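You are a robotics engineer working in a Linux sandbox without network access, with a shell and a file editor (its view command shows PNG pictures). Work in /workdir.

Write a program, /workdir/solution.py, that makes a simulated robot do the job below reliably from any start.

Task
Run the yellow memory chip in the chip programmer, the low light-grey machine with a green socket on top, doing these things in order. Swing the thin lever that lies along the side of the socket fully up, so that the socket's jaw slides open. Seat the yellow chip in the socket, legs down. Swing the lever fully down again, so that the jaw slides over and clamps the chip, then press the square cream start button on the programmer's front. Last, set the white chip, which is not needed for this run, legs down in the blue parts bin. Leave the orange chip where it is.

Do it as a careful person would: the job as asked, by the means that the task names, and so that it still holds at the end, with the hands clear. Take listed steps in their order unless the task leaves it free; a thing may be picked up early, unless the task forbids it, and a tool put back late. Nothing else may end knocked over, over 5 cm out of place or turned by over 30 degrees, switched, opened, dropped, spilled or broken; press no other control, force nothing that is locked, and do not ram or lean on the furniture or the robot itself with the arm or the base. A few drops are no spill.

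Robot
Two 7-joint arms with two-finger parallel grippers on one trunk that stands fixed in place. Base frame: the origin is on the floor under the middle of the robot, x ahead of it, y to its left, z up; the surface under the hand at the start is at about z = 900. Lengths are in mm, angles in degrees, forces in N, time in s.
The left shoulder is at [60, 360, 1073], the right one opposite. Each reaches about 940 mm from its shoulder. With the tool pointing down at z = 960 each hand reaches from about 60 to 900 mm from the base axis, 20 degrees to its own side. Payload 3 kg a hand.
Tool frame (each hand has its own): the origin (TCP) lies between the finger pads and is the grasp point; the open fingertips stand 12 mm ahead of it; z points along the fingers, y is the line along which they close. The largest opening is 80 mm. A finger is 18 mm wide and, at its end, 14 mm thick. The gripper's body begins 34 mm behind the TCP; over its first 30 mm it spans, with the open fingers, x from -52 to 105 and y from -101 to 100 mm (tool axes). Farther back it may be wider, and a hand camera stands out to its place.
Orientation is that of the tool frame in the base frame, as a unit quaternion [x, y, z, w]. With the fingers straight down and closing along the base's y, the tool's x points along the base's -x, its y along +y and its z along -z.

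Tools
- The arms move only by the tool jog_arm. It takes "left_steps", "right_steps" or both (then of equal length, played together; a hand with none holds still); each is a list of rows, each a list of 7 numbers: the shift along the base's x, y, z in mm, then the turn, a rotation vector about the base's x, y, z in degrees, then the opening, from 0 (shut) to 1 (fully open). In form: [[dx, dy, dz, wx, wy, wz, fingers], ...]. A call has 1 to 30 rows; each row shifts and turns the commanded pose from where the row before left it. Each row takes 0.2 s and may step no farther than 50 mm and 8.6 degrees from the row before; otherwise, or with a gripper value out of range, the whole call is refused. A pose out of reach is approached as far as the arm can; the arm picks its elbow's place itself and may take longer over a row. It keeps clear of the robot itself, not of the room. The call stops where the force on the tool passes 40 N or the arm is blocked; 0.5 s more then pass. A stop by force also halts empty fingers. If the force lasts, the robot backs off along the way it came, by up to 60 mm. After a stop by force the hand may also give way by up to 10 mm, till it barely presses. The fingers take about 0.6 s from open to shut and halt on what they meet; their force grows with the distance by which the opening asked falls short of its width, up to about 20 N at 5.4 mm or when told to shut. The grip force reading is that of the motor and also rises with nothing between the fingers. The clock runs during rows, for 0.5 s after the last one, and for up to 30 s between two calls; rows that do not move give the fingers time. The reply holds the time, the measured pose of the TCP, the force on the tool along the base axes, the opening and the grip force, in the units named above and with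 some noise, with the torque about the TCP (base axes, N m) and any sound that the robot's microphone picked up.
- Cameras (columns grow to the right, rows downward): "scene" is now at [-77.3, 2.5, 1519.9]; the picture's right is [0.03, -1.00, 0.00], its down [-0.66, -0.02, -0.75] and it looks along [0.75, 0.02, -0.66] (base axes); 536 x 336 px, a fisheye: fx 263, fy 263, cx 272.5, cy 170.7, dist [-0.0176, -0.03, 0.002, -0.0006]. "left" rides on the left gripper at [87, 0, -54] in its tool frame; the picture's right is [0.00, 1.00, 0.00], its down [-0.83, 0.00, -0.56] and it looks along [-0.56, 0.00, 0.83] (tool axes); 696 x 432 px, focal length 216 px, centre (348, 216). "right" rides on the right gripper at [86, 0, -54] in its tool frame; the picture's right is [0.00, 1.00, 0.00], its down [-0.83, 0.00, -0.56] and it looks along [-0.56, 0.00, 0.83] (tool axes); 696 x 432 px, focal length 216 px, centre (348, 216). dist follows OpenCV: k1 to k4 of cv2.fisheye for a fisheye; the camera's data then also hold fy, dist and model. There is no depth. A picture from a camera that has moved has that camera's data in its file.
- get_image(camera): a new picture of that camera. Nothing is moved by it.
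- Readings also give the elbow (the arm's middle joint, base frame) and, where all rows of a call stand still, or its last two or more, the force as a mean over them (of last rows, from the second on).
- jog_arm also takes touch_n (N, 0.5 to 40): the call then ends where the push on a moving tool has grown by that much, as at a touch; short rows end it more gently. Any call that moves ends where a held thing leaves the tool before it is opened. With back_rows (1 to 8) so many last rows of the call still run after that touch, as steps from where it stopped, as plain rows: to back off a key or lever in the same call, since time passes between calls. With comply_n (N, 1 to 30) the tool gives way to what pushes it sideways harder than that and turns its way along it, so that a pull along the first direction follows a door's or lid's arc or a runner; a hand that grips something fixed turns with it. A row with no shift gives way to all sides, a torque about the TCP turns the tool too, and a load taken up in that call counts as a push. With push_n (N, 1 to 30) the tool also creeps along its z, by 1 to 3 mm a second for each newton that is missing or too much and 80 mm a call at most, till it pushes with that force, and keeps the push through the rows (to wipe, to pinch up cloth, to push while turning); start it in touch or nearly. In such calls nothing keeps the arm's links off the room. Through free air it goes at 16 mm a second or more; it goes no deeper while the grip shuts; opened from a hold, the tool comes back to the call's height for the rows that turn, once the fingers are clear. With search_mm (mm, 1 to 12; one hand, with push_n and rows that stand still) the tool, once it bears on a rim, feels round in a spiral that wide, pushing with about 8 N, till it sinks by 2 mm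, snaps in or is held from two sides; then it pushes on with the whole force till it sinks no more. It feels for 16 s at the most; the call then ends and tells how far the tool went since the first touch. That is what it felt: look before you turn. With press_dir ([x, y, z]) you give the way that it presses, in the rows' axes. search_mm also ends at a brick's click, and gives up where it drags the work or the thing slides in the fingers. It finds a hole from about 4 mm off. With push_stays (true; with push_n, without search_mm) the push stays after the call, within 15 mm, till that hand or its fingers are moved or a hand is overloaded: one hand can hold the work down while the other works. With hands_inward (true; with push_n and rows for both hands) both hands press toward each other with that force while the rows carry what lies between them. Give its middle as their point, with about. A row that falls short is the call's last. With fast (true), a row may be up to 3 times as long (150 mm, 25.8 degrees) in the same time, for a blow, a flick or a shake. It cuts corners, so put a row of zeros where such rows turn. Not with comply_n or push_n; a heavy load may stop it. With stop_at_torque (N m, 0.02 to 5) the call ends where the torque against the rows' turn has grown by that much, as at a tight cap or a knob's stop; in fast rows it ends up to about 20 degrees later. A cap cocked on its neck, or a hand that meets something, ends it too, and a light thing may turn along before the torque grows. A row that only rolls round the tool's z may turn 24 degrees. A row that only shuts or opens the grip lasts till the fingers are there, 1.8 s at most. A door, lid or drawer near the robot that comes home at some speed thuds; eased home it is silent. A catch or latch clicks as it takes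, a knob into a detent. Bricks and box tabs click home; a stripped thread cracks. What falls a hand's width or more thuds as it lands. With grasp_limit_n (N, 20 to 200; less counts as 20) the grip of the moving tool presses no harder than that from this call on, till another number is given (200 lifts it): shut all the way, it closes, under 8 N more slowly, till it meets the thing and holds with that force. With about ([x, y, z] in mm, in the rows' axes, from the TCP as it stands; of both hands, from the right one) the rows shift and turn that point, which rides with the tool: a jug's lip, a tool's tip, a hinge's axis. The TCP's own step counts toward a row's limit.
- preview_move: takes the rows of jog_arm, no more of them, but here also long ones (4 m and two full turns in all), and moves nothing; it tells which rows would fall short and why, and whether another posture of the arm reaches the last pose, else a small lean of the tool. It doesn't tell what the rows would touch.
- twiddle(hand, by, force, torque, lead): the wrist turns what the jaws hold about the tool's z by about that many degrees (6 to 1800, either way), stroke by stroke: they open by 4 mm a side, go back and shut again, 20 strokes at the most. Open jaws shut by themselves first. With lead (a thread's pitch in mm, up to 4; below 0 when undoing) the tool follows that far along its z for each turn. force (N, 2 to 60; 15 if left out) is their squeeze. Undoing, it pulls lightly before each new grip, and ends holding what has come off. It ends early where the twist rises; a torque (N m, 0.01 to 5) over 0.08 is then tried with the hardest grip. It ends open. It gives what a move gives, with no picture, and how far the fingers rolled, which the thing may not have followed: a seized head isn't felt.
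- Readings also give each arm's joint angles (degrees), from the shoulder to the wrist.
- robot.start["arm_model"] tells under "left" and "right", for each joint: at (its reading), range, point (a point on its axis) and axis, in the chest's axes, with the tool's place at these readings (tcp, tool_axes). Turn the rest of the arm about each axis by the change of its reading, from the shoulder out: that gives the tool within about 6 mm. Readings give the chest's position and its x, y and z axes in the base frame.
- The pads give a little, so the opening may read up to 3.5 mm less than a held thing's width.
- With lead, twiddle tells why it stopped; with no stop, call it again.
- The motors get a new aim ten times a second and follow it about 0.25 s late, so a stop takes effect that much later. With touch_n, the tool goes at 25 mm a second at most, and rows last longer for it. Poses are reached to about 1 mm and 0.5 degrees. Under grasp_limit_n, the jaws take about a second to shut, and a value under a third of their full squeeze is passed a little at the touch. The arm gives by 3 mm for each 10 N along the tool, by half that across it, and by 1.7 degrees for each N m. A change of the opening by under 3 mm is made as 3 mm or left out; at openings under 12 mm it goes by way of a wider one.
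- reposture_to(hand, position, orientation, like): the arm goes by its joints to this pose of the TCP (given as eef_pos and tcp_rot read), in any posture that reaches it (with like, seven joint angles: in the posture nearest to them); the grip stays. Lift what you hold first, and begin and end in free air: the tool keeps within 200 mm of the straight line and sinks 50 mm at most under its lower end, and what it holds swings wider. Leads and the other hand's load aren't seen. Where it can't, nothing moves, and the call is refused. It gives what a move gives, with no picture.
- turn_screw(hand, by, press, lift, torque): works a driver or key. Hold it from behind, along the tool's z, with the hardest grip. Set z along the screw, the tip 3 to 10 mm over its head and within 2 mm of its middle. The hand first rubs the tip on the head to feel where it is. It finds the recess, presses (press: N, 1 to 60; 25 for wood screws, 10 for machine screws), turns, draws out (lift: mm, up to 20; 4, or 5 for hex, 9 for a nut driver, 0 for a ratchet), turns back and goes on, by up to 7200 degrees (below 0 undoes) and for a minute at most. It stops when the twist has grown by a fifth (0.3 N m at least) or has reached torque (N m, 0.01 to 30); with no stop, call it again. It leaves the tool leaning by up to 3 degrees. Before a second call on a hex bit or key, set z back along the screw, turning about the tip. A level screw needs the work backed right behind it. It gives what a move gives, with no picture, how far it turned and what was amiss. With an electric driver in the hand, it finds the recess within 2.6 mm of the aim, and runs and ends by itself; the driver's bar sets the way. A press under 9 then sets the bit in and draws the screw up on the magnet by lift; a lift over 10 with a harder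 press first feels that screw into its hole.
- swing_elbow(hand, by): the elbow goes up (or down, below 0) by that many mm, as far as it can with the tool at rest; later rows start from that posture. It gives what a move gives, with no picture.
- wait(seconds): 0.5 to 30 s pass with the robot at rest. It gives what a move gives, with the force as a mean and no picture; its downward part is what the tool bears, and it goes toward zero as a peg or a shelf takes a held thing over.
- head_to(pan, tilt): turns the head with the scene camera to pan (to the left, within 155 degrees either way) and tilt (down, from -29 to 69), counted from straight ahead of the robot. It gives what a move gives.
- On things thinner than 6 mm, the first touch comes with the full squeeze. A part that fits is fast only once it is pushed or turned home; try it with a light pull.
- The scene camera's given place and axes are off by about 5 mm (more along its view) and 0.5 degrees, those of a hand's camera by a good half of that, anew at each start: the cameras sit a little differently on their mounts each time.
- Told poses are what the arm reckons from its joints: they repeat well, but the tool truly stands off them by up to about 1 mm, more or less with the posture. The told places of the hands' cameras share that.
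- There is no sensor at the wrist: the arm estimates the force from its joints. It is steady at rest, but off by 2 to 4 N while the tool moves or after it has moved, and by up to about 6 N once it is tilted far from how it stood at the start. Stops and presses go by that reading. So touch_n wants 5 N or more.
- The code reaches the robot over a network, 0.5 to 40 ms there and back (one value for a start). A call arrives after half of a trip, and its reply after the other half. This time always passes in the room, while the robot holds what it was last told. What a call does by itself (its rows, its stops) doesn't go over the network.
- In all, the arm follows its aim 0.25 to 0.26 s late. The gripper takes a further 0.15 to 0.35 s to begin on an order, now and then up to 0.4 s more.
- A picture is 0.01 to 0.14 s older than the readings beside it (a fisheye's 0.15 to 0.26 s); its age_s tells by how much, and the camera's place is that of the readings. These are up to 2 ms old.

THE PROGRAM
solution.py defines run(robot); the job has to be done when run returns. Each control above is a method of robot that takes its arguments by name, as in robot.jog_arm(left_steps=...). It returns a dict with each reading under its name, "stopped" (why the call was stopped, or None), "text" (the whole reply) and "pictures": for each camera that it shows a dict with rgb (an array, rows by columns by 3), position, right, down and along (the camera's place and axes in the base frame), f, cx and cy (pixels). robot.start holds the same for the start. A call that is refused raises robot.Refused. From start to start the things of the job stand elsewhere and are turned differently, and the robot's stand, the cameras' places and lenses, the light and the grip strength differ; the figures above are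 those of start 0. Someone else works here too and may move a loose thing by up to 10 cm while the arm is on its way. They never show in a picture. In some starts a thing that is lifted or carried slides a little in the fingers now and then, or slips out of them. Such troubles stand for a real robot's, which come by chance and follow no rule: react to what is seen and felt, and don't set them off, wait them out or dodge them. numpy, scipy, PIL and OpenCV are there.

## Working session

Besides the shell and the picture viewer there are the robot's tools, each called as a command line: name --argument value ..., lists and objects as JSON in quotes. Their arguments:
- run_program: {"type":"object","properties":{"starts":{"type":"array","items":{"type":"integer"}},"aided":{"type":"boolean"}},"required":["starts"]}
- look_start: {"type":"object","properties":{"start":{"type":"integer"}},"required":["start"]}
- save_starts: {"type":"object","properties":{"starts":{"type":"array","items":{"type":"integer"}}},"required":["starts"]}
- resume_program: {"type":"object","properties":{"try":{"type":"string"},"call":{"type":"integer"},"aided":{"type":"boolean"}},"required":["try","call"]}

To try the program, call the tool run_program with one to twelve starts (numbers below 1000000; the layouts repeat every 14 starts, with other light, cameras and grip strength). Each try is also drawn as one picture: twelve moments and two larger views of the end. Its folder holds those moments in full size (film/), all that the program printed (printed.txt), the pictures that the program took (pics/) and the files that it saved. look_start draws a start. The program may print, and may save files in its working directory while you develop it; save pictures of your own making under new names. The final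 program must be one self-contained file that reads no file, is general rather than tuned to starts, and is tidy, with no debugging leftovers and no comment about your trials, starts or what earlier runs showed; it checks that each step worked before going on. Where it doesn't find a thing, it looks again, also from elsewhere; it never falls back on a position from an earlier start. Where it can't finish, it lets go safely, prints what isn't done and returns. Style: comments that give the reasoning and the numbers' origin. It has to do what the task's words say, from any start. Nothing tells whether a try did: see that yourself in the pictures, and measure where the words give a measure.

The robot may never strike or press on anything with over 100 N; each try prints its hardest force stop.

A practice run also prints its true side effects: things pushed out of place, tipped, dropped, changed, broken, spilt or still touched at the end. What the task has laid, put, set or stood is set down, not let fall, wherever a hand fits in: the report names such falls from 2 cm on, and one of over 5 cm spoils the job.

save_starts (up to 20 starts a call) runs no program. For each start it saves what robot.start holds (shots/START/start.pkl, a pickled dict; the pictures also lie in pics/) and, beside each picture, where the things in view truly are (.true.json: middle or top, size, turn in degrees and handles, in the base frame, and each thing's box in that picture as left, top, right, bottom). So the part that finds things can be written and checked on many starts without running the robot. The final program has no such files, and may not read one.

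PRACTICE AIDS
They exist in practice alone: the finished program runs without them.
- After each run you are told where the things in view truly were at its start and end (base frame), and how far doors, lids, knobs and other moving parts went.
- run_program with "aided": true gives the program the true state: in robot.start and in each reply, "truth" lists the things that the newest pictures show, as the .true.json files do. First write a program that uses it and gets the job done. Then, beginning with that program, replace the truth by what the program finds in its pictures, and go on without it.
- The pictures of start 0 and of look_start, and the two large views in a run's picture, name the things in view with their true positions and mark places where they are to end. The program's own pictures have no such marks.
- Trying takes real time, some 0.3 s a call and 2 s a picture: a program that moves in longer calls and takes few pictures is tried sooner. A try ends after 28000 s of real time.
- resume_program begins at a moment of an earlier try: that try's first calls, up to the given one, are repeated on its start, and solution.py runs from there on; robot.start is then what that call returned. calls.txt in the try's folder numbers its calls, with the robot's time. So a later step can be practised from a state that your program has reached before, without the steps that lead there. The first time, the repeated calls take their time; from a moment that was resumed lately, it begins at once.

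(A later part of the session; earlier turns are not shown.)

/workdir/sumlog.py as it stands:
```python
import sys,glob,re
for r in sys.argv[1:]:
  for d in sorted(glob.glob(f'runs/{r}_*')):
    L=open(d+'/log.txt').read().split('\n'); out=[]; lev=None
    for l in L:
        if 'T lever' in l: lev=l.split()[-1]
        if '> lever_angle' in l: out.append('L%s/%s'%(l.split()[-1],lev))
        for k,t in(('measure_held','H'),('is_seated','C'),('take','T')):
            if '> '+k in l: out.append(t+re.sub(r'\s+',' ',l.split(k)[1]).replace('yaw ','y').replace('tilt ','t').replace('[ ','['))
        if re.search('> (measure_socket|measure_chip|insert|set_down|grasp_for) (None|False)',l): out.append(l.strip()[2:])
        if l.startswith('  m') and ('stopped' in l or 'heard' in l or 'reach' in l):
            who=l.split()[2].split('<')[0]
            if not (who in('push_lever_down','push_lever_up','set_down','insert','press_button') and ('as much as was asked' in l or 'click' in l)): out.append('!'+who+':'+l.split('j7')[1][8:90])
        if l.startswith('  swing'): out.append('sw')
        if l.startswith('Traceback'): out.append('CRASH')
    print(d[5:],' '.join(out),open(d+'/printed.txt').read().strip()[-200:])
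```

run_program --starts '[24,25,39,14,15,16,17,18,19,20]' --aided true

```text
start 24: the program ran to its end; ended at 206 s after 147 calls; force stops 0; side effects: none; picture: runs/015_start24/film.png
truly, at the start (base frame, mm): socket lever middle [660.0, -717.0, 972.0], turned to 85.0 degrees (shut 0.0, open 85.0); boot memory chip middle [311.0, -298.0, 905.0], turned 79.0 degrees; chip socket top [707.0, -707.0, 964.0], turned -135.0 degrees; chip programmer start button middle [610.0, -700.0, 933.0], slid to -0.0 (shut 0.0, open 3.0); blank memory chip middle [622.0, -14.0, 905.0], turned -45.0 degrees; parts bin top [514.0, -272.0, 904.0], turned 41.0 degrees; rechargeable cell middle [226.0, -727.0, 907.0], turned -135.0 degrees; rechargeable cell middle [253.0, -754.0, 907.0], turned -135.0 degrees; circuit board middle [174.0, -838.0, 905.0], turned -135.0 degrees; air nozzle middle [273.0, -817.0, 913.0], turned -135.0 degrees; air nozzle middle [308.0, -781.0, 913.0], turned -135.0 degrees; ultrasonic bath start button middle [277.0, -940.0, 933.0], slid to -0.0 (shut 0.0, open 3.0); bath cup middle [382.0, -962.0, 1001.0], turned -45.0 degrees; flux brush middle [248.0, -912.0, 905.0], turned -135.0 degrees; ultrasonic bath middle [382.0, -962.0, 954.0], turned -45.0 degrees; sponge middle [75.0, -986.0, 916.0]
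truly, at the end (base frame, mm): socket lever middle [661.0, -719.0, 972.0], turned to 84.9 degrees (shut 0.0, open 85.0); boot memory chip middle [707.0, -706.0, 969.0], turned -134.0 degrees; chip socket top [708.0, -708.0, 964.0], turned -134.0 degrees; chip programmer start button middle [610.0, -702.0, 933.0], slid to -0.0 (shut 0.0, open 3.0); blank memory chip middle [514.0, -273.0, 909.0], turned -106.0 degrees; parts bin top [514.0, -272.0, 904.0], turned 41.0 degrees; test memory chip middle [584.0, -378.0, 905.0], turned -135.0 degrees; resistor substrate middle [760.0, -287.0, 909.0], turned -135.0 degrees; chip eraser start button middle [719.0, -498.0, 933.0], slid to -0.0 (shut 0.0, open 3.0); resistor substrate middle [805.0, -242.0, 909.0], turned -135.0 degrees; black work tray top [827.0, -219.0, 903.0], turned -135.0 degrees; eraser drawer middle [805.0, -500.0, 973.0], slid to 0.0 (shut 0.0, open 115.0); resistor substrate middle [850.0, -196.0, 909.0], turned -135.0 degrees; resistance tester start button middle [871.0, -346.0, 933.0], slid to -0.0 (shut 0.0, open 3.0); chip eraser middle [835.0, -530.0, 967.0], turned -45.0 degrees
truly, parts that move: socket lever turns from 0 (shut) to 85 (open) degrees: 85 at the start, -0 to 85 on the way, 84.9 at the end; chip programmer start button slides from 0 (shut) to 3 (open) mm: -0 at the start, -0 to 3 on the way, -0 at the end; ultrasonic bath start button slides from 0 (shut) to 3 (open) mm: -0 at the start, -0 to -0 on the way, -0 at the end; socket jaw slides from 0 (shut) to 4 (open) mm: 4.3 at the start, 0 to 4.3 on the way, 4.3 at the end; eraser drawer slides from 0 (shut) to 115 (open) mm: 0 at the start, 0 to 0 on the way, 0 at the end; chip eraser start button slides from 0 (shut) to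 3 (open) mm: -0 at the start, -0 to -0 on the way, -0 at the end; cell charger start button slides from 0 (shut) to 3 (open) mm: -0 at the start, -0 to -0 on the way, -0 at the end; resistance tester start button slides from 0 (shut) to 3 (open) mm: -0 at the start, -0 to -0 on the way, -0 at the end

start 25: the program ran to its end; ended at 218 s after 166 calls; force stops 0; side effects: none; picture: runs/015_start25/film.png
truly, at the start (base frame, mm): socket lever middle [660.0, -717.0, 972.0], turned to 85.0 degrees (shut 0.0, open 85.0); boot memory chip middle [313.0, -296.0, 905.0], turned -140.0 degrees; chip socket top [707.0, -707.0, 964.0], turned -135.0 degrees; chip programmer start button middle [610.0, -700.0, 933.0], slid to -0.0 (shut 0.0, open 3.0); blank memory chip middle [622.0, -14.0, 905.0], turned -45.0 degrees; parts bin top [463.0, -314.0, 904.0], turned 56.0 degrees; rechargeable cell middle [226.0, -727.0, 907.0], turned -135.0 degrees; rechargeable cell middle [253.0, -754.0, 907.0], turned -135.0 degrees; circuit board middle [174.0, -838.0, 905.0], turned -135.0 degrees; air nozzle middle [273.0, -817.0, 913.0], turned -135.0 degrees; air nozzle middle [308.0, -781.0, 913.0], turned -135.0 degrees; ultrasonic bath start button middle [277.0, -940.0, 933.0], slid to -0.0 (shut 0.0, open 3.0); flux brush middle [248.0, -912.0, 905.0], turned -135.0 degrees; bath cup middle [382.0, -962.0, 1001.0], turned -45.0 degrees; ultrasonic bath middle [382.0, -962.0, 954.0], turned -45.0 degrees; sponge middle [75.0, -986.0, 916.0]
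truly, at the end (base frame, mm): socket lever middle [660.0, -719.0, 972.0], turned to 84.9 degrees (shut 0.0, open 85.0); boot memory chip middle [706.0, -706.0, 969.0], turned -134.0 degrees; chip socket top [707.0, -708.0, 964.0], turned -134.0 degrees; chip programmer start button middle [609.0, -702.0, 933.0], slid to -0.0 (shut 0.0, open 3.0); blank memory chip middle [428.0, -380.0, 909.0], turned -91.0 degrees; parts bin top [427.0, -380.0, 904.0], turned 56.0 degrees; test memory chip middle [584.0, -378.0, 905.0], turned -135.0 degrees; chip eraser start button middle [719.0, -498.0, 933.0], slid to -0.0 (shut 0.0, open 3.0); resistor substrate middle [760.0, -287.0, 909.0], turned -135.0 degrees; eraser drawer middle [805.0, -500.0, 973.0], slid to 0.0 (shut 0.0, open 115.0)
truly, parts that move: socket lever turns from 0 (shut) to 85 (open) degrees: 85 at the start, 0 to 85 on the way, 84.9 at the end; chip programmer start button slides from 0 (shut) to 3 (open) mm: -0 at the start, -0 to 2.6 on the way, -0 at the end; ultrasonic bath start button slides from 0 (shut) to 3 (open) mm: -0 at the start, -0 to -0 on the way, -0 at the end; socket jaw slides from 0 (shut) to 4 (open) mm: 4.3 at the start, 0 to 4.3 on the way, 4.3 at the end; eraser drawer slides from 0 (shut) to 115 (open) mm: 0 at the start, 0 to 0 on the way, 0 at the end; chip eraser start button slides from 0 (shut) to 3 (open) mm: -0 at the start, -0 to -0 on the way, -0 at the end; cell charger start button slides from 0 (shut) to 3 (open) mm: -0 at the start, -0 to -0 on the way, -0 at the end; probe arm turns from 0 (shut) to 95 (open) degrees: 95 at the start, 95 to 95 on the way, 95 at the end

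start 39: the program ran to its end; ended at 203 s after 149 calls; force stops 0; side effects: none; picture: runs/015_start39/film.png
truly, at the start (base frame, mm): socket lever middle [660.0, -717.0, 972.0], turned to 85.0 degrees (shut 0.0, open 85.0); boot memory chip middle [313.0, -296.0, 905.0], turned -140.0 degrees; chip socket top [707.0, -707.0, 964.0], turned -135.0 degrees; chip programmer start button middle [610.0, -700.0, 933.0], slid to -0.0 (shut 0.0, open 3.0); blank memory chip middle [622.0, -14.0, 905.0], turned -45.0 degrees; parts bin top [463.0, -314.0, 904.0], turned 56.0 degrees; rechargeable cell middle [226.0, -727.0, 907.0], turned -135.0 degrees; rechargeable cell middle [253.0, -754.0, 907.0], turned -135.0 degrees; circuit board middle [174.0, -838.0, 905.0], turned -135.0 degrees; air nozzle middle [273.0, -817.0, 913.0], turned -135.0 degrees; air nozzle middle [308.0, -781.0, 913.0], turned -135.0 degrees; ultrasonic bath start button middle [277.0, -940.0, 933.0], slid to -0.0 (shut 0.0, open 3.0); flux brush middle [248.0, -912.0, 905.0], turned -135.0 degrees; bath cup middle [382.0, -962.0, 1001.0], turned -45.0 degrees; ultrasonic bath middle [382.0, -962.0, 954.0], turned -45.0 degrees; sponge middle [75.0, -986.0, 916.0]
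truly, at the end (base frame, mm): socket lever middle [660.0, -718.0, 972.0], turned to 84.9 degrees (shut 0.0, open 85.0); boot memory chip middle [706.0, -705.0, 969.0], turned -135.0 degrees; chip socket top [707.0, -707.0, 964.0], turned -135.0 degrees; chip programmer start button middle [610.0, -701.0, 933.0], slid to -0.0 (shut 0.0, open 3.0); blank memory chip middle [462.0, -315.0, 909.0], turned -91.0 degrees; parts bin top [463.0, -314.0, 904.0], turned 56.0 degrees; test memory chip middle [584.0, -378.0, 905.0], turned -135.0 degrees; resistor substrate middle [760.0, -287.0, 909.0], turned -135.0 degrees; chip eraser start button middle [719.0, -498.0, 933.0], slid to -0.0 (shut 0.0, open 3.0); resistor substrate middle [805.0, -242.0, 909.0], turned -135.0 degrees; eraser drawer middle [805.0, -500.0, 973.0], slid to 0.0 (shut 0.0, open 115.0); black work tray top [827.0, -219.0, 903.0], turned -135.0 degrees
truly, parts that move: socket lever turns from 0 (shut) to 85 (open) degrees: 85 at the start, -0 to 85 on the way, 84.9 at the end; chip programmer start button slides from 0 (shut) to 3 (open) mm: -0 at the start, -0 to 3 on the way, -0 at the end; ultrasonic bath start button slides from 0 (shut) to 3 (open) mm: -0 at the start, -0 to -0 on the way, -0 at the end; socket jaw slides from 0 (shut) to 4 (open) mm: 4.3 at the start, -0 to 4.3 on the way, 4.3 at the end; eraser drawer slides from 0 (shut) to 115 (open) mm: 0 at the start, 0 to 0 on the way, 0 at the end; chip eraser start button slides from 0 (shut) to 3 (open) mm: -0 at the start, -0 to -0 on the way, -0 at the end; cell charger start button slides from 0 (shut) to 3 (open) mm: -0 at the start, -0 to -0 on the way, -0 at the end; trim stage start button slides from 0 (shut) to 3 (open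) mm: -0 at the start, -0 to -0 on the way, -0 at the end

start 14: the program ran to its end; ended at 173 s after 124 calls; force stops 0; side effects: none; picture: runs/015_start14/film.png
truly, at the start (base frame, mm): socket lever middle [696.0, -682.0, 972.0], turned to 85.0 degrees (shut 0.0, open 85.0); boot memory chip middle [363.0, -279.0, 905.0], turned -100.0 degrees; chip socket top [743.0, -671.0, 964.0], turned -135.0 degrees; chip programmer start button middle [645.0, -664.0, 933.0], slid to -0.0 (shut 0.0, open 3.0); blank memory chip middle [658.0, 21.0, 905.0], turned -45.0 degrees; parts bin top [577.0, -169.0, 904.0], turned 12.0 degrees; rechargeable cell middle [261.0, -692.0, 907.0], turned -135.0 degrees; rechargeable cell middle [288.0, -718.0, 907.0], turned -135.0 degrees
truly, at the end (base frame, mm): socket lever middle [696.0, -683.0, 972.0], turned to 84.9 degrees (shut 0.0, open 85.0); boot memory chip middle [742.0, -670.0, 969.0], turned -135.0 degrees; chip socket top [743.0, -672.0, 964.0], turned -135.0 degrees; chip programmer start button middle [645.0, -665.0, 933.0], slid to -0.0 (shut 0.0, open 3.0); blank memory chip middle [579.0, -171.0, 909.0], turned -20.0 degrees; parts bin top [577.0, -169.0, 904.0], turned 12.0 degrees; test memory chip middle [619.0, -343.0, 905.0], turned -135.0 degrees; resistor substrate middle [795.0, -251.0, 909.0], turned -135.0 degrees; resistor substrate middle [840.0, -206.0, 909.0], turned -135.0 degrees; black work tray top [863.0, -184.0, 903.0], turned -135.0 degrees; resistor substrate middle [885.0, -161.0, 909.0], turned -135.0 degrees; chip eraser start button middle [755.0, -463.0, 933.0], slid to -0.0 (shut 0.0, open 3.0); resistance tester start button middle [907.0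, -311.0, 933.0], slid to -0.0 (shut 0.0, open 3.0); resistor substrate middle [931.0, -116.0, 909.0], turned -135.0 degrees; eraser drawer middle [840.0, -465.0, 973.0], slid to 0.0 (shut 0.0, open 115.0)
truly, parts that move: socket lever turns from 0 (shut) to 85 (open) degrees: 85 at the start, -0 to 85 on the way, 84.9 at the end; chip programmer start button slides from 0 (shut) to 3 (open) mm: -0 at the start, -0 to 3 on the way, -0 at the end; socket jaw slides from 0 (shut) to 4 (open) mm: 4.3 at the start, -0 to 4.3 on the way, 4.3 at the end; chip eraser start button slides from 0 (shut) to 3 (open) mm: -0 at the start, -0 to -0 on the way, -0 at the end; eraser drawer slides from 0 (shut) to 115 (open) mm: 0 at the start, 0 to 0 on the way, 0 at the end; cell charger start button slides from 0 (shut) to 3 (open) mm: -0 at the start, -0 to -0 on the way, -0 at the end; resistance tester start button slides from 0 (shut) to 3 (open) mm: -0 at the start, -0 to -0 on the way, -0 at the end; trim stage start button slides from 0 (shut) to 3 (open) mm: -0 at the start, -0 to -0 on the way, -0 at the end

start 15: the program ran to its end; ended at 162 s after 123 calls; force stops 0; side effects: none; picture: runs/015_start15/film.png
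truly, at the start (base frame, mm): socket lever middle [696.0, -682.0, 972.0], turned to 85.0 degrees (shut 0.0, open 85.0); boot memory chip middle [354.0, -283.0, 905.0], turned -135.0 degrees; chip socket top [743.0, -671.0, 964.0], turned -135.0 degrees; chip programmer start button middle [645.0, -664.0, 933.0], slid to -0.0 (shut 0.0, open 3.0); blank memory chip middle [638.0, 20.0, 905.0], turned -55.0 degrees; parts bin top [593.0, -176.0, 904.0], turned 32.0 degrees; rechargeable cell middle [261.0, -692.0, 907.0], turned -135.0 degrees; rechargeable cell middle [288.0, -718.0, 907.0], turned -135.0 degrees; air nozzle middle [343.0, -746.0, 913.0], turned -135.0 degrees; air nozzle middle [308.0, -781.0, 913.0], turned -135.0 degrees; circuit board middle [209.0, -802.0, 905.0], turned -135.0 degrees; cell charger start button middle [525.0, -806.0, 933.0], slid to -0.0 (shut 0.0, open 3.0); test memory chip middle [619.0, -343.0, 905.0], turned -135.0 degrees
truly, at the end (base frame, mm): socket lever middle [695.0, -683.0, 972.0], turned to 84.9 degrees (shut 0.0, open 85.0); boot memory chip middle [741.0, -670.0, 969.0], turned -134.0 degrees; chip socket top [742.0, -672.0, 964.0], turned -134.0 degrees; chip programmer start button middle [644.0, -666.0, 933.0], slid to -0.0 (shut 0.0, open 3.0); blank memory chip middle [593.0, -176.0, 909.0], turned -115.0 degrees; parts bin top [593.0, -176.0, 904.0], turned 32.0 degrees; test memory chip middle [619.0, -343.0, 905.0], turned -135.0 degrees; resistor substrate middle [795.0, -251.0, 909.0], turned -135.0 degrees; resistor substrate middle [840.0, -206.0, 909.0], turned -135.0 degrees; black work tray top [863.0, -184.0, 903.0], turned -135.0 degrees; resistor substrate middle [885.0, -161.0,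 909.0], turned -135.0 degrees; chip eraser start button middle [755.0, -463.0, 933.0], slid to -0.0 (shut 0.0, open 3.0); resistance tester start button middle [907.0, -311.0, 933.0], slid to -0.0 (shut 0.0, open 3.0); resistor substrate middle [931.0, -116.0, 909.0], turned -135.0 degrees; eraser drawer middle [840.0, -465.0, 973.0], slid to 0.0 (shut 0.0, open 115.0)
truly, parts that move: socket lever turns from 0 (shut) to 85 (open) degrees: 85 at the start, -0 to 85 on the way, 84.9 at the end; chip programmer start button slides from 0 (shut) to 3 (open) mm: -0 at the start, -0 to 2 on the way, -0 at the end; cell charger start button slides from 0 (shut) to 3 (open) mm: -0 at the start, -0 to -0 on the way, -0 at the end; socket jaw slides from 0 (shut) to 4 (open) mm: 4.3 at the start, -0 to 4.3 on the way, 4.3 at the end; chip eraser start button slides from 0 (shut) to 3 (open) mm: -0 at the start, -0 to -0 on the way, -0 at the end; eraser drawer slides from 0 (shut) to 115 (open) mm: 0 at the start, 0 to 0 on the way, 0 at the end; resistance tester start button slides from 0 (shut) to 3 (open) mm: -0 at the start, -0 to -0 on the way, -0 at the end; trim stage start button slides from 0 (shut) to 3 (open) mm: -0 at the start, -0 to -0 on the way, -0 at the end

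start 16: the program ran to its end; ended at 180 s after 125 calls; force stops 0; side effects: none; picture: runs/015_start16/film.png
truly, at the start (base frame, mm): socket lever middle [696.0, -682.0, 972.0], turned to 85.0 degrees (shut 0.0, open 85.0); boot memory chip middle [340.0, -277.0, 905.0], turned -18.0 degrees; chip socket top [743.0, -671.0, 964.0], turned -135.0 degrees; chip programmer start button middle [645.0, -664.0, 933.0], slid to -0.0 (shut 0.0, open 3.0); blank memory chip middle [665.0, 33.0, 905.0], turned -124.0 degrees; parts bin top [523.0, -173.0, 904.0], turned 166.0 degrees; circuit board middle [209.0, -802.0, 905.0], turned -135.0 degrees; rechargeable cell middle [261.0, -692.0, 907.0], turned -135.0 degrees; rechargeable cell middle [288.0, -718.0, 907.0], turned -135.0 degrees; air nozzle middle [308.0, -781.0, 913.0], turned -135.0 degrees; air nozzle middle [343.0, -746.0, 913.0], turned -135.0 degrees; flux brush middle [283.0, -877.0, 905.0], turned -135.0 degrees; ultrasonic bath start button middle [313.0, -905.0, 933.0], slid to -0.0 (shut 0.0, open 3.0); sponge middle [110.0, -951.0, 916.0]; bath cup middle [418.0, -926.0, 1001.0], turned -45.0 degrees; ultrasonic bath middle [418.0, -926.0, 954.0], turned -45.0 degrees
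truly, at the end (base frame, mm): chip socket top [743.0, -673.0, 964.0], turned -134.0 degrees; chip programmer start button middle [645.0, -667.0, 933.0], slid to -0.0 (shut 0.0, open 3.0); blank memory chip middle [523.0, -174.0, 909.0], turned -47.0 degrees; parts bin top [523.0, -173.0, 904.0], turned 166.0 degrees; test memory chip middle [619.0, -343.0, 905.0], turned -135.0 degrees; resistor substrate middle [795.0, -251.0, 909.0], turned -135.0 degrees; resistor substrate middle [840.0, -206.0, 909.0], turned -135.0 degrees; black work tray top [863.0, -184.0, 903.0], turned -135.0 degrees; chip eraser start button middle [755.0, -463.0, 933.0], slid to -0.0 (shut 0.0, open 3.0); resistor substrate middle [885.0, -161.0, 909.0], turned -135.0 degrees
truly, parts that move: socket lever turns from 0 (shut) to 85 (open) degrees: 85 at the start, -0 to 85 on the way, 84.9 at the end; chip programmer start button slides from 0 (shut) to 3 (open) mm: -0 at the start, -0 to 3 on the way, -0 at the end; ultrasonic bath start button slides from 0 (shut) to 3 (open) mm: -0 at the start, -0 to -0 on the way, -0 at the end; socket jaw slides from 0 (shut) to 4 (open) mm: 4.3 at the start, -0 to 4.3 on the way, 4.3 at the end; chip eraser start button slides from 0 (shut) to 3 (open) mm: -0 at the start, -0 to -0 on the way, -0 at the end; eraser drawer slides from 0 (shut) to 115 (open) mm: 0 at the start, 0 to 0 on the way, 0 at the end; cell charger start button slides from 0 (shut) to 3 (open) mm: -0 at the start, -0 to -0 on the way, -0 at the end; trim stage start button slides from 0 (shut) to 3 (open) mm: -0 at the start, -0 to -0 on the way, -0 at the end

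start 17: the program ran to its end; ended at 170 s after 124 calls; force stops 0; side effects: none; picture: runs/015_start17/film.png
truly, at the start (base frame, mm): socket lever middle [696.0, -682.0, 972.0], turned to 85.0 degrees (shut 0.0, open 85.0); boot memory chip middle [354.0, -283.0, 905.0], turned -135.0 degrees; chip socket top [743.0, -671.0, 964.0], turned -135.0 degrees; chip programmer start button middle [645.0, -664.0, 933.0], slid to -0.0 (shut 0.0, open 3.0); blank memory chip middle [658.0, 21.0, 905.0], turned -45.0 degrees; parts bin top [617.0, -164.0, 904.0], turned -126.0 degrees; circuit board middle [209.0, -802.0, 905.0], turned -135.0 degrees; rechargeable cell middle [261.0, -692.0, 907.0], turned -135.0 degrees; rechargeable cell middle [288.0, -718.0, 907.0], turned -135.0 degrees; air nozzle middle [308.0, -781.0, 913.0], turned -135.0 degrees; air nozzle middle [343.0, -746.0, 913.0], turned -135.0 degrees; flux brush middle [283.0, -877.0, 905.0], turned -135.0 degrees; ultrasonic bath start button middle [313.0, -905.0, 933.0], slid to -0.0 (shut 0.0, open 3.0); sponge middle [110.0, -951.0, 916.0]; bath cup middle [418.0, -926.0, 1001.0], turned -45.0 degrees; ultrasonic bath middle [418.0, -926.0, 954.0], turned -45.0 degrees
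truly, at the end (base frame, mm): socket lever middle [695.0, -683.0, 972.0], turned to 84.9 degrees (shut 0.0, open 85.0); boot memory chip middle [741.0, -671.0, 969.0], turned -134.0 degrees; chip socket top [742.0, -672.0, 964.0], turned -134.0 degrees; chip programmer start button middle [644.0, -666.0, 933.0], slid to -0.0 (shut 0.0, open 3.0); blank memory chip middle [632.0, -145.0, 909.0], turned -36.0 degrees; parts bin top [617.0, -163.0, 904.0], turned -126.0 degrees; resistor substrate middle [795.0, -251.0, 909.0], turned -135.0 degrees; test memory chip middle [619.0, -343.0, 905.0], turned -135.0 degrees; resistor substrate middle [840.0, -206.0, 909.0], turned -135.0 degrees; black work tray top [863.0, -184.0, 903.0], turned -135.0 degrees; resistor substrate middle [885.0, -161.0, 909.0], turned -135.0 degrees; resistor substrate middle [931.0, -116.0, 909.0], turned -135.0 degrees; resistance tester start button middle [907.0, -311.0, 933.0], slid to -0.0 (shut 0.0, open 3.0); chip eraser start button middle [755.0, -463.0, 933.0], slid to -0.0 (shut 0.0, open 3.0); eraser drawer middle [840.0, -465.0, 973.0], slid to 0.0 (shut 0.0, open 115.0); trim stage start button middle [1009.0, -53.0, 933.0], slid to -0.0 (shut 0.0, open 3.0)
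truly, parts that move: socket lever turns from 0 (shut) to 85 (open) degrees: 85 at the start, -0 to 85 on the way, 84.9 at the end; chip programmer start button slides from 0 (shut) to 3 (open) mm: -0 at the start, -0 to 3 on the way, -0 at the end; ultrasonic bath start button slides from 0 (shut) to 3 (open) mm: -0 at the start, -0 to -0 on the way, -0 at the end; socket jaw slides from 0 (shut) to 4 (open) mm: 4.3 at the start, -0 to 4.3 on the way, 4.3 at the end; chip eraser start button slides from 0 (shut) to 3 (open) mm: -0 at the start, -0 to -0 on the way, -0 at the end; eraser drawer slides from 0 (shut) to 115 (open) mm: 0 at the start, 0 to 0 on the way, 0 at the end; cell charger start button slides from 0 (shut) to 3 (open) mm: -0 at the start, -0 to -0 on the way, -0 at the end; resistance tester start button slides from 0 (shut) to 3 (open) mm: -0 at the start, -0 to -0 on the way, -0 at the end

start 18: the program ran to its end; ended at 199 s after 146 calls; force stops 0; side effects: memory chip is still touched; picture: runs/015_start18/film.png
truly, at the start (base frame, mm): boot memory chip middle [354.0, -283.0, 905.0], turned -135.0 degrees; chip socket top [743.0, -671.0, 964.0], turned -135.0 degrees; chip programmer start button middle [645.0, -664.0, 933.0], slid to -0.0 (shut 0.0, open 3.0); blank memory chip middle [651.0, 38.0, 905.0], turned 8.0 degrees; parts bin top [595.0, -138.0, 904.0], turned -88.0 degrees; test memory chip middle [619.0, -343.0, 905.0], turned -135.0 degrees; rechargeable cell middle [261.0, -692.0, 907.0], turned -135.0 degrees; rechargeable cell middle [288.0, -718.0, 907.0], turned -135.0 degrees; resistor substrate middle [795.0, -251.0, 909.0], turned -135.0 degrees; air nozzle middle [343.0,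 -746.0, 913.0], turned -135.0 degrees; resistor substrate middle [840.0, -206.0, 909.0], turned -135.0 degrees
truly, at the end (base frame, mm): chip socket top [743.0, -672.0, 964.0], turned -135.0 degrees; blank memory chip middle [596.0, -116.0, 1000.0], turned 2.0 degrees; parts bin top [596.0, -138.0, 904.0], turned -89.0 degrees; test memory chip middle [619.0, -343.0, 905.0], turned -135.0 degrees; resistor substrate middle [795.0, -251.0, 909.0], turned -135.0 degrees; resistor substrate middle [840.0, -206.0, 909.0], turned -135.0 degrees; black work tray top [863.0, -184.0, 903.0], turned -135.0 degrees; resistor substrate middle [885.0, -161.0, 909.0], turned -135.0 degrees; resistor substrate middle [931.0, -116.0, 909.0], turned -135.0 degrees; chip eraser start button middle [755.0, -463.0, 933.0], slid to -0.0 (shut 0.0, open 3.0); trim stage start button middle [1009.0, -53.0, 933.0], slid to -0.0 (shut 0.0, open 3.0); eraser drawer middle [840.0, -465.0, 973.0], slid to 0.0 (shut 0.0, open 115.0)
truly, parts that move: chip programmer start button slides from 0 (shut) to 3 (open) mm: -0 at the start, -0 to 3 on the way, -0 at the end; chip eraser start button slides from 0 (shut) to 3 (open) mm: -0 at the start, -0 to -0 on the way, -0 at the end; eraser drawer slides from 0 (shut) to 115 (open) mm: 0 at the start, 0 to 0 on the way, 0 at the end; resistance tester start button slides from 0 (shut) to 3 (open) mm: -0 at the start, -0 to -0 on the way, -0 at the end; socket jaw slides from 0 (shut) to 4 (open) mm: 4.3 at the start, -0 to 4.3 on the way, 4.3 at the end; socket lever turns from 0 (shut) to 85 (open) degrees: 85 at the start, -0 to 85 on the way, 84.9 at the end; cell charger start button slides from 0 (shut) to 3 (open) mm: -0 at the start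, -0 to -0 on the way, -0 at the end; trim stage start button slides from 0 (shut) to 3 (open) mm: -0 at the start, -0 to -0 on the way, -0 at the end
Trouble: the hand did not get down into the bin
Trouble: there is no free place to set the chip down
Not done: set the white chip in the bin

start 19: the program ran to its end; ended at 184 s after 134 calls; force stops 0; side effects: none; picture: runs/015_start19/film.png
truly, at the start (base frame, mm): socket lever middle [696.0, -682.0, 972.0], turned to 85.0 degrees (shut 0.0, open 85.0); boot memory chip middle [354.0, -283.0, 905.0], turned -135.0 degrees; chip socket top [743.0, -671.0, 964.0], turned -135.0 degrees; chip programmer start button middle [645.0, -664.0, 933.0], slid to -0.0 (shut 0.0, open 3.0); blank memory chip middle [648.0, 28.0, 905.0], turned -1.0 degrees; parts bin top [590.0, -109.0, 904.0], turned 154.0 degrees; circuit board middle [209.0, -802.0, 905.0], turned -135.0 degrees; rechargeable cell middle [261.0, -692.0, 907.0], turned -135.0 degrees; rechargeable cell middle [288.0, -718.0, 907.0], turned -135.0 degrees; air nozzle middle [308.0, -781.0, 913.0], turned -135.0 degrees; air nozzle middle [343.0, -746.0, 913.0], turned -135.0 degrees; ultrasonic bath start button middle [313.0, -905.0, 933.0], slid to -0.0 (shut 0.0, open 3.0); flux brush middle [283.0, -877.0, 905.0], turned -135.0 degrees; sponge middle [110.0, -951.0, 916.0]; bath cup middle [418.0, -926.0, 1001.0], turned -45.0 degrees; ultrasonic bath middle [418.0, -926.0, 954.0], turned -45.0 degrees
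truly, at the end (base frame, mm): blank memory chip middle [591.0, -110.0, 909.0], turned 7.0 degrees; parts bin top [590.0, -109.0, 904.0], turned 154.0 degrees; test memory chip middle [619.0, -343.0, 905.0], turned -135.0 degrees; resistor substrate middle [795.0, -251.0, 909.0], turned -135.0 degrees; resistor substrate middle [840.0, -206.0, 909.0], turned -135.0 degrees; black work tray top [863.0, -184.0, 903.0], turned -135.0 degrees; resistor substrate middle [885.0, -161.0, 909.0], turned -135.0 degrees; resistor substrate middle [931.0, -116.0, 909.0], turned -135.0 degrees; resistance tester start button middle [907.0, -311.0, 933.0], slid to -0.0 (shut 0.0, open 3.0); chip eraser start button middle [755.0, -463.0, 933.0], slid to -0.0 (shut 0.0, open 3.0)
truly, parts that move: socket lever turns from 0 (shut) to 85 (open) degrees: 85 at the start, -0 to 85 on the way, 84.9 at the end; chip programmer start button slides from 0 (shut) to 3 (open) mm: -0 at the start, -0 to 3 on the way, -0 at the end; ultrasonic bath start button slides from 0 (shut) to 3 (open) mm: -0 at the start, -0 to -0 on the way, -0 at the end; chip eraser start button slides from 0 (shut) to 3 (open) mm: -0 at the start, -0 to -0 on the way, -0 at the end; eraser drawer slides from 0 (shut) to 115 (open) mm: 0 at the start, 0 to 0 on the way, 0 at the end; cell charger start button slides from 0 (shut) to 3 (open) mm: -0 at the start, -0 to -0 on the way, -0 at the end; socket jaw slides from 0 (shut) to 4 (open) mm: 4.3 at the start, -0 to 4.3 on the way, 4.3 at the end; resistance tester start button slides from 0 (shut) to 3 (open) mm: -0 at the start, -0 to -0 on the way, -0 at the end

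start 20: the program ran to its end; ended at 170 s after 123 calls; force stops 0; side effects: none; picture: runs/015_start20/film.png
truly, at the start (base frame, mm): socket lever middle [696.0, -682.0, 972.0], turned to 85.0 degrees (shut 0.0, open 85.0); boot memory chip middle [354.0, -288.0, 905.0], turned 96.0 degrees; chip socket top [743.0, -671.0, 964.0], turned -135.0 degrees; chip programmer start button middle [645.0, -664.0, 933.0], slid to -0.0 (shut 0.0, open 3.0); blank memory chip middle [671.0, 31.0, 905.0], turned 147.0 degrees; parts bin top [619.0, -123.0, 904.0], turned -149.0 degrees; circuit board middle [209.0, -802.0, 905.0], turned -135.0 degrees; rechargeable cell middle [261.0, -692.0, 907.0], turned -135.0 degrees; rechargeable cell middle [288.0, -718.0, 907.0], turned -135.0 degrees; air nozzle middle [308.0, -781.0, 913.0], turned -135.0 degrees; air nozzle middle [343.0, -746.0, 913.0], turned -135.0 degrees; ultrasonic bath start button middle [313.0, -905.0, 933.0], slid to -0.0 (shut 0.0, open 3.0); flux brush middle [283.0, -877.0, 905.0], turned -135.0 degrees; sponge middle [110.0, -951.0, 916.0]; bath cup middle [418.0, -926.0, 1001.0], turned -45.0 degrees; ultrasonic bath middle [418.0, -926.0, 954.0], turned -45.0 degrees
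truly, at the end (base frame, mm): chip socket top [743.0, -674.0, 964.0], turned -134.0 degrees; blank memory chip middle [598.0, -136.0, 909.0], turned 122.0 degrees; parts bin top [620.0, -123.0, 904.0], turned -149.0 degrees; test memory chip middle [619.0, -343.0, 905.0], turned -135.0 degrees; resistor substrate middle [795.0, -251.0, 909.0], turned -135.0 degrees; resistor substrate middle [840.0, -206.0, 909.0], turned -135.0 degrees; black work tray top [863.0, -184.0, 903.0], turned -135.0 degrees; resistor substrate middle [885.0, -161.0, 909.0], turned -135.0 degrees; resistor substrate middle [931.0, -116.0, 909.0], turned -135.0 degrees; resistance tester start button middle [907.0, -311.0, 933.0], slid to -0.0 (shut 0.0, open 3.0); chip eraser start button middle [755.0, -463.0, 933.0], slid to -0.0 (shut 0.0, open 3.0); eraser drawer middle [840.0, -465.0, 973.0], slid to 0.0 (shut 0.0, open 115.0)
truly, parts that move: socket lever turns from 0 (shut) to 85 (open) degrees: 85 at the start, 0 to 85 on the way, 84.9 at the end; chip programmer start button slides from 0 (shut) to 3 (open) mm: -0 at the start, -0 to 3 on the way, -0 at the end; ultrasonic bath start button slides from 0 (shut) to 3 (open) mm: -0 at the start, -0 to -0 on the way, -0 at the end; socket jaw slides from 0 (shut) to 4 (open) mm: 4.3 at the start, 0 to 4.3 on the way, 4.3 at the end; chip eraser start button slides from 0 (shut) to 3 (open) mm: -0 at the start, -0 to -0 on the way, -0 at the end; eraser drawer slides from 0 (shut) to 115 (open) mm: 0 at the start, 0 to 0 on the way, 0 at the end; cell charger start button slides from 0 (shut) to 3 (open) mm: -0 at the start, -0 to -0 on the way, -0 at the end; resistance tester start button slides from 0 (shut) to 3 (open) mm: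 -0 at the start, -0 to -0 on the way, -0 at the end
```

```bash
cd /workdir && python sumlog.py 015 | cut -c1-600
```

```text
015_start14 L84.75/85.0 L1.25/1.4 L-0.25/0.0 T True H [0. 0. 5.8] y-0.1 t0.5 C True L-0.25/0.0 L78.0/78.8 L85.0/85.0 sw T True 
015_start15 L84.75/85.0 L4.25/4.6 L-1.0/0.0 T True H [0.1 0.1 6.5] y0.2 t0.2 C True L-0.25/0.0 L73.5/74.5 L84.75/85.0 T True 
015_start16 L83.5/85.0 L10.25/10.3 L-0.75/0.0 sw T True H [0. 0. 7.8] y-0.1 t0.3 C True L-0.5/0.0 L77.75/79.4 L84.25/85.0 T True 
015_start17 L83.5/85.0 L9.0/9.8 L-0.5/0.0 sw T True H [-0.2 -0.1 6.8] y0.1 t0.2 C True L-0.25/0.0 L75.5/77.2 L83.0/85.0 T True 
015_start18 L83.5/85.0 L9.5/9.6 L-0.5/0.0 T True H [0.4 0.1 7.4] y0.2 t0.3 C True L-1.0/0.0 L77.25/78.2 L83.75/85.0 T True set_down False set_down False set_down False set_down False Trouble: the hand did not get down into the bin
Trouble: there is no free place to set the chip down
Not done: set the white chip in the bin
015_start19 L83.75/85.0 L6.25/7.5 L-1.0/0.0 sw T True H [0.7 0.2 5.7] y0.2 t0.5 insert False H [1.9 0.2 6.6] y0.3 t0.9 C True L-1.5/0.0 L71.25/72.4 L83.5/85.0 T True 
015_start20 L84.25/85.0 L8.25/8.4 L-0.25/0.0 sw T True H [0.1 -0.1 6.7] y0.2 t0.4 C True L-0.5/0.0 L76.75/77.3 L84.75/85.0 T True 
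015_start24 L83.25/85.0 L8.25/9.2 L-1.0/0.0 grasp_for None sw T True T True H [-0.5 -0. 6.2] y-0.3 t0.8 C True L-0.25/0.0 L77.0/79.0 L84.5/85.0 T True 
015_start25 L84.0/85.0 L6.75/6.7 L0.0/0.0 grasp_for None sw sw T True set_down False sw T True H [0.6 0. 6.6] y0.0 t0.3 C True L-0.25/0.0 L74.5/76.2 L84.25/85.0 T True 
015_start39 L84.25/85.0 L9.0/9.6 L-1.0/0.0 grasp_for None sw sw T True sw T True H [0.9 0. 5.4] y-0.0 t0.3 C True L-1.0/0.0 L76.25/77.6 L84.25/85.0 T True 
```

```bash
cd /workdir && f(){ grep -v "T lever\|travel\|T chip s" | sed -E 's/ +/ /g; s/stopped in row ([0-9]+).*force.*/STOP\1/' | cut -c1-160; }; tac runs/015_start18/log.txt | sed '/take True/q' | tac | f | head -16; grep grasp_for runs/015_start18/log.txt; echo; grep -A14 "measure_held \[0.7" runs/015_start19/log.txt | f; echo; grep -B12 -A3 "set_down False" runs/015_start25/log.txt | f; grep "find_bin \[\|T parts" runs/015_start25/log.txt | head -8
```

```text
 > take True
 > place_in_bin [ 594.7 -114.6 913.3] yaw 1.3 tilt 0.0
 m t162.0 lower_into_bin<bin_white [ 595.7 -113.4 1039.2] err [ 1. -0.8 -0.8] 0.5 F [1.3 0.6 0.9] w 36.3 j7 -62/-67 J32,10,-6 
v23 lower_into_bin<bin_white
 T blank [595.0, -116.0, 1029.0] 2.0 0 [1024.0, 1034.0] in tool [ 1.1 0.8 10.4]
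 T parts bin [595.0, -138.0, 904.0] -88.0
 > find_bin [ 596.7 -133.6 960. ] yaw 91.2 tilt 0.0
 > place_in_bin [ 596.2 -108.6 913.3] yaw 1.2 tilt 0.0
 m t163.9 set_down<lower_into_bin<bin_white [ 597.2 -107.6 1039.2] err [ 1.1 -0.9 -0.8] 0.4 F [ 0.5 -0.3 1.1] w 36.3 j7 -62/-66 J32,11,-6 
 m t169.0 set_down<lower_into_bin<bin_white [ 596.7 -107.2 927.9] err [ 0.6 -0.5 0.3] 0.5 F [1.6 1.4 5.4] w 36.3 j7 -61/-66 J34,19,-8 
 m t169.8 set_down<lower_into_bin<bin_white [ 596.2 -107.2 928.4] err [ 0.1 -0.5 12.8] 0.6 F [0.5 1.3 0.9] w 36.3 j7 -61/-66 J34,19,-8 STOP2
 m t170.7 rise_to<set_down<lower_into_bin [ 597.2 -107.5 1010.1] err [ 1. -0.3 0.1] 0.6 F [-0.3 -1.1 0.4] w 36.3 j7 -61/-66 J34,13,-7 
 > set_down False
 > place_in_bin [ 596.2 -108.6 913.3] yaw 1.2 tilt 0.0
 m t171.7 lower_into_bin<bin_white [ 597.2 -106.4 1039.4] err [ 1.1 0.3 -0.6] 0.4 F [-0.1 0. 1.4] w 36.3 j7 -61/-66 J34,12,-7 
v24 lower_into_bin<bin_white
    > grasp_for [ 354.8 -282.4  915.3] yaw -135.3 tilt 0.0
    > grasp_for [652.1  39.3 914.7] yaw -82.0 tilt 8.0

 > measure_held [0.7 0.2 5.7] yaw 0.2 tilt 0.5
 m t71.0 insert<seat_yellow [-0.6 0.4 26.7] err [-0.8 0.3 2.3] 0.3 F [1.4 0. 1.3] w 14.4 j7 -66/-69 J-21,44,-2 
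 m t73.1 <genexpr><insert<seat_yellow [-1. 1. 16.3] err [-1.4 1.4 -0.3] 0.2 F [1.4 0. 0.2] w 14.4 j7 -66/-70 J-21,45,-2 
 m t74.0 <genexpr><insert<seat_yellow [ 0. 1.6 15.4] err [-0.9 2.1 0.2] 0.2 F [ 1.6 -0.3 0.4] w 14.4 j7 -66/-70 J-21,45,-2 
 m t75.2 insert<seat_yellow [ 0.5 2.2 15.3] err [-1.9 0.7 0.6] 0.2 F [ 0.2 -1.7 2.6] w 14.4 j7 -66/-70 J-21,45,-2 
 m t76.7 insert<seat_yellow [ 0.7 0.5 13.9] err [-2.1 -0.2 2. ] 0.6 F [-0.5 -3.3 5.3] w 14.4 j7 -69/-69 J-25,42,0 
 m t78.2 insert<seat_yellow [ 0.4 0.6 13.9] err [-2.2 0. 6.7] 0.5 F [-0.3 -2.6 2.2] w 14.4 j7 -69/-69 J-25,42,0 STOP5
 m t79.1 rise_to<insert<seat_yellow [ 0.1 3.1 68.9] err [1.5 2. 0.1] 0.4 F [ 2.1 0. -0.3] w 14.4 j7 -69/-69 J-25,41,1 
 > insert False
v10 look_at_socket<insert<seat_yellow
 T boot [745.0, -669.0, 1018.0] -135.0 3 [1013.0, 1024.0] in tool [ 0.1 0.6 13.2]
 > measure_socket [ 743.6 -670.8 968.2] yaw -45.4 tilt 0.0

 > find_bin None
 > measure_chip [ 314.3 -295.8 909.4] yaw -139.9 tilt 0.0
 m t57.6 take<seat_yellow [ 313.8 -296.1 980.5] err [-0.5 -0.3 0.5] 0.5 F [ 1.1 0.9 -1.2] w 49.0 j7 43/64 J-10,-55,30 
 m t60.5 take<seat_yellow [ 313.3 -296.2 922. ] err [-1. -0.4 0.4] 0.5 F [-0.2 0.5 -0.1] w 49.0 j7 20/64 J-36,-70,67 
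 m t62.0 take<seat_yellow [ 314.8 -295.4 913.1] err [-0.5 -0.1 -0. ] 0.5 F [ 0.2 2. -0.3] w 49.0 j7 19/64 J-37,-69,69 
 m t63.2 grip<take<seat_yellow [ 314.8 -295.4 913.2] err [-0.5 -0.1 0.1] 0.5 F [ 0.3 2. -0.5] w 36.0 j7 19/64 J-36,-69,69 
 m t64.9 take<seat_yellow [ 314.4 -296.3 1010.5] err [-0.9 -1. 0.5] 0.5 F [ 0.9 -0.5 -2.1] w 36.0 j7 21/64 J-38,-77,50 
 swing [-38.1 -77. 50.5 167.2 49.2 85.4 21.4] -> [ 12.5 -52.9 1.8 171.7 1.7 61.1 62.4] err [-0.7 -0.6 0.1] t 64.9 66.8 None
 > take True
 m t68.8 set_down<put_aside<seat_yellow [ 352.7 -496.7 1009.9] err [-1.8 -1.1 -0.1] 0.5 F [ 0. 2. -1.5] w 36.0 j7 62/54 J-13,-38,-13 
 m t73.3 set_down<put_aside<seat_yellow [ 354.4 -496.4 924.9] err [-0.1 -0.8 2.8] 0.8 F [ 1.8 -0.4 -0.3] w 36.0 j7 61/54 J-13,-25,-15 STOP18
 m t74.2 rise_to<set_down<put_aside [ 353.3 -496.3 1010. ] err [-1.1 0.1 0. ] 0.9 F [ 0.2 -0.7 -1.9] w 36.0 j7 61/54 J-14,-38,-12 
 > set_down False
 m t76.0 set_down<put_aside<seat_yellow [ 333.8 -575. 1010.1] err [-0.7 0.6 0.1] 0.9 F [ 0.6 0.9 -2. ] w 36.0 j7 25/11 J-13,-34,-25 
 m t80.2 set_down<put_aside<seat_yellow [ 334.2 -575.1 922.1] err [-0.3 0.5 -0. ] 0.8 F [0.7 0.9 0. ] w 36.0 j7 25/11 J-12,-21,-29 
 m t83.3 set_down<put_aside<seat_yellow [ 333.9 -575.3 913.1] err [-0.6 0.3 3. ] 0.8 F [ 0.1 -0.2 -0.7] w 36.0 j7 24/11 J-12,-19,-30 STOP13
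    > find_bin [ 465.9 -315.   960. ] yaw 56.4 tilt 0.0
    > find_bin [ 462.6 -313.7  960. ] yaw 55.9 tilt 0.0
    > find_bin [ 465.4 -315.2  960. ] yaw 55.9 tilt 0.0
      T parts bin [463.0, -314.0, 904.0] 56.0
    > find_bin [ 465.8 -315.2  960. ] yaw 56.0 tilt 0.0
      T parts bin [425.0, -382.0, 904.0] 56.0
    > find_bin [ 426.1 -380.5  960. ] yaw 56.4 tilt 0.0
      T parts bin [427.0, -380.0, 904.0] 56.0
```

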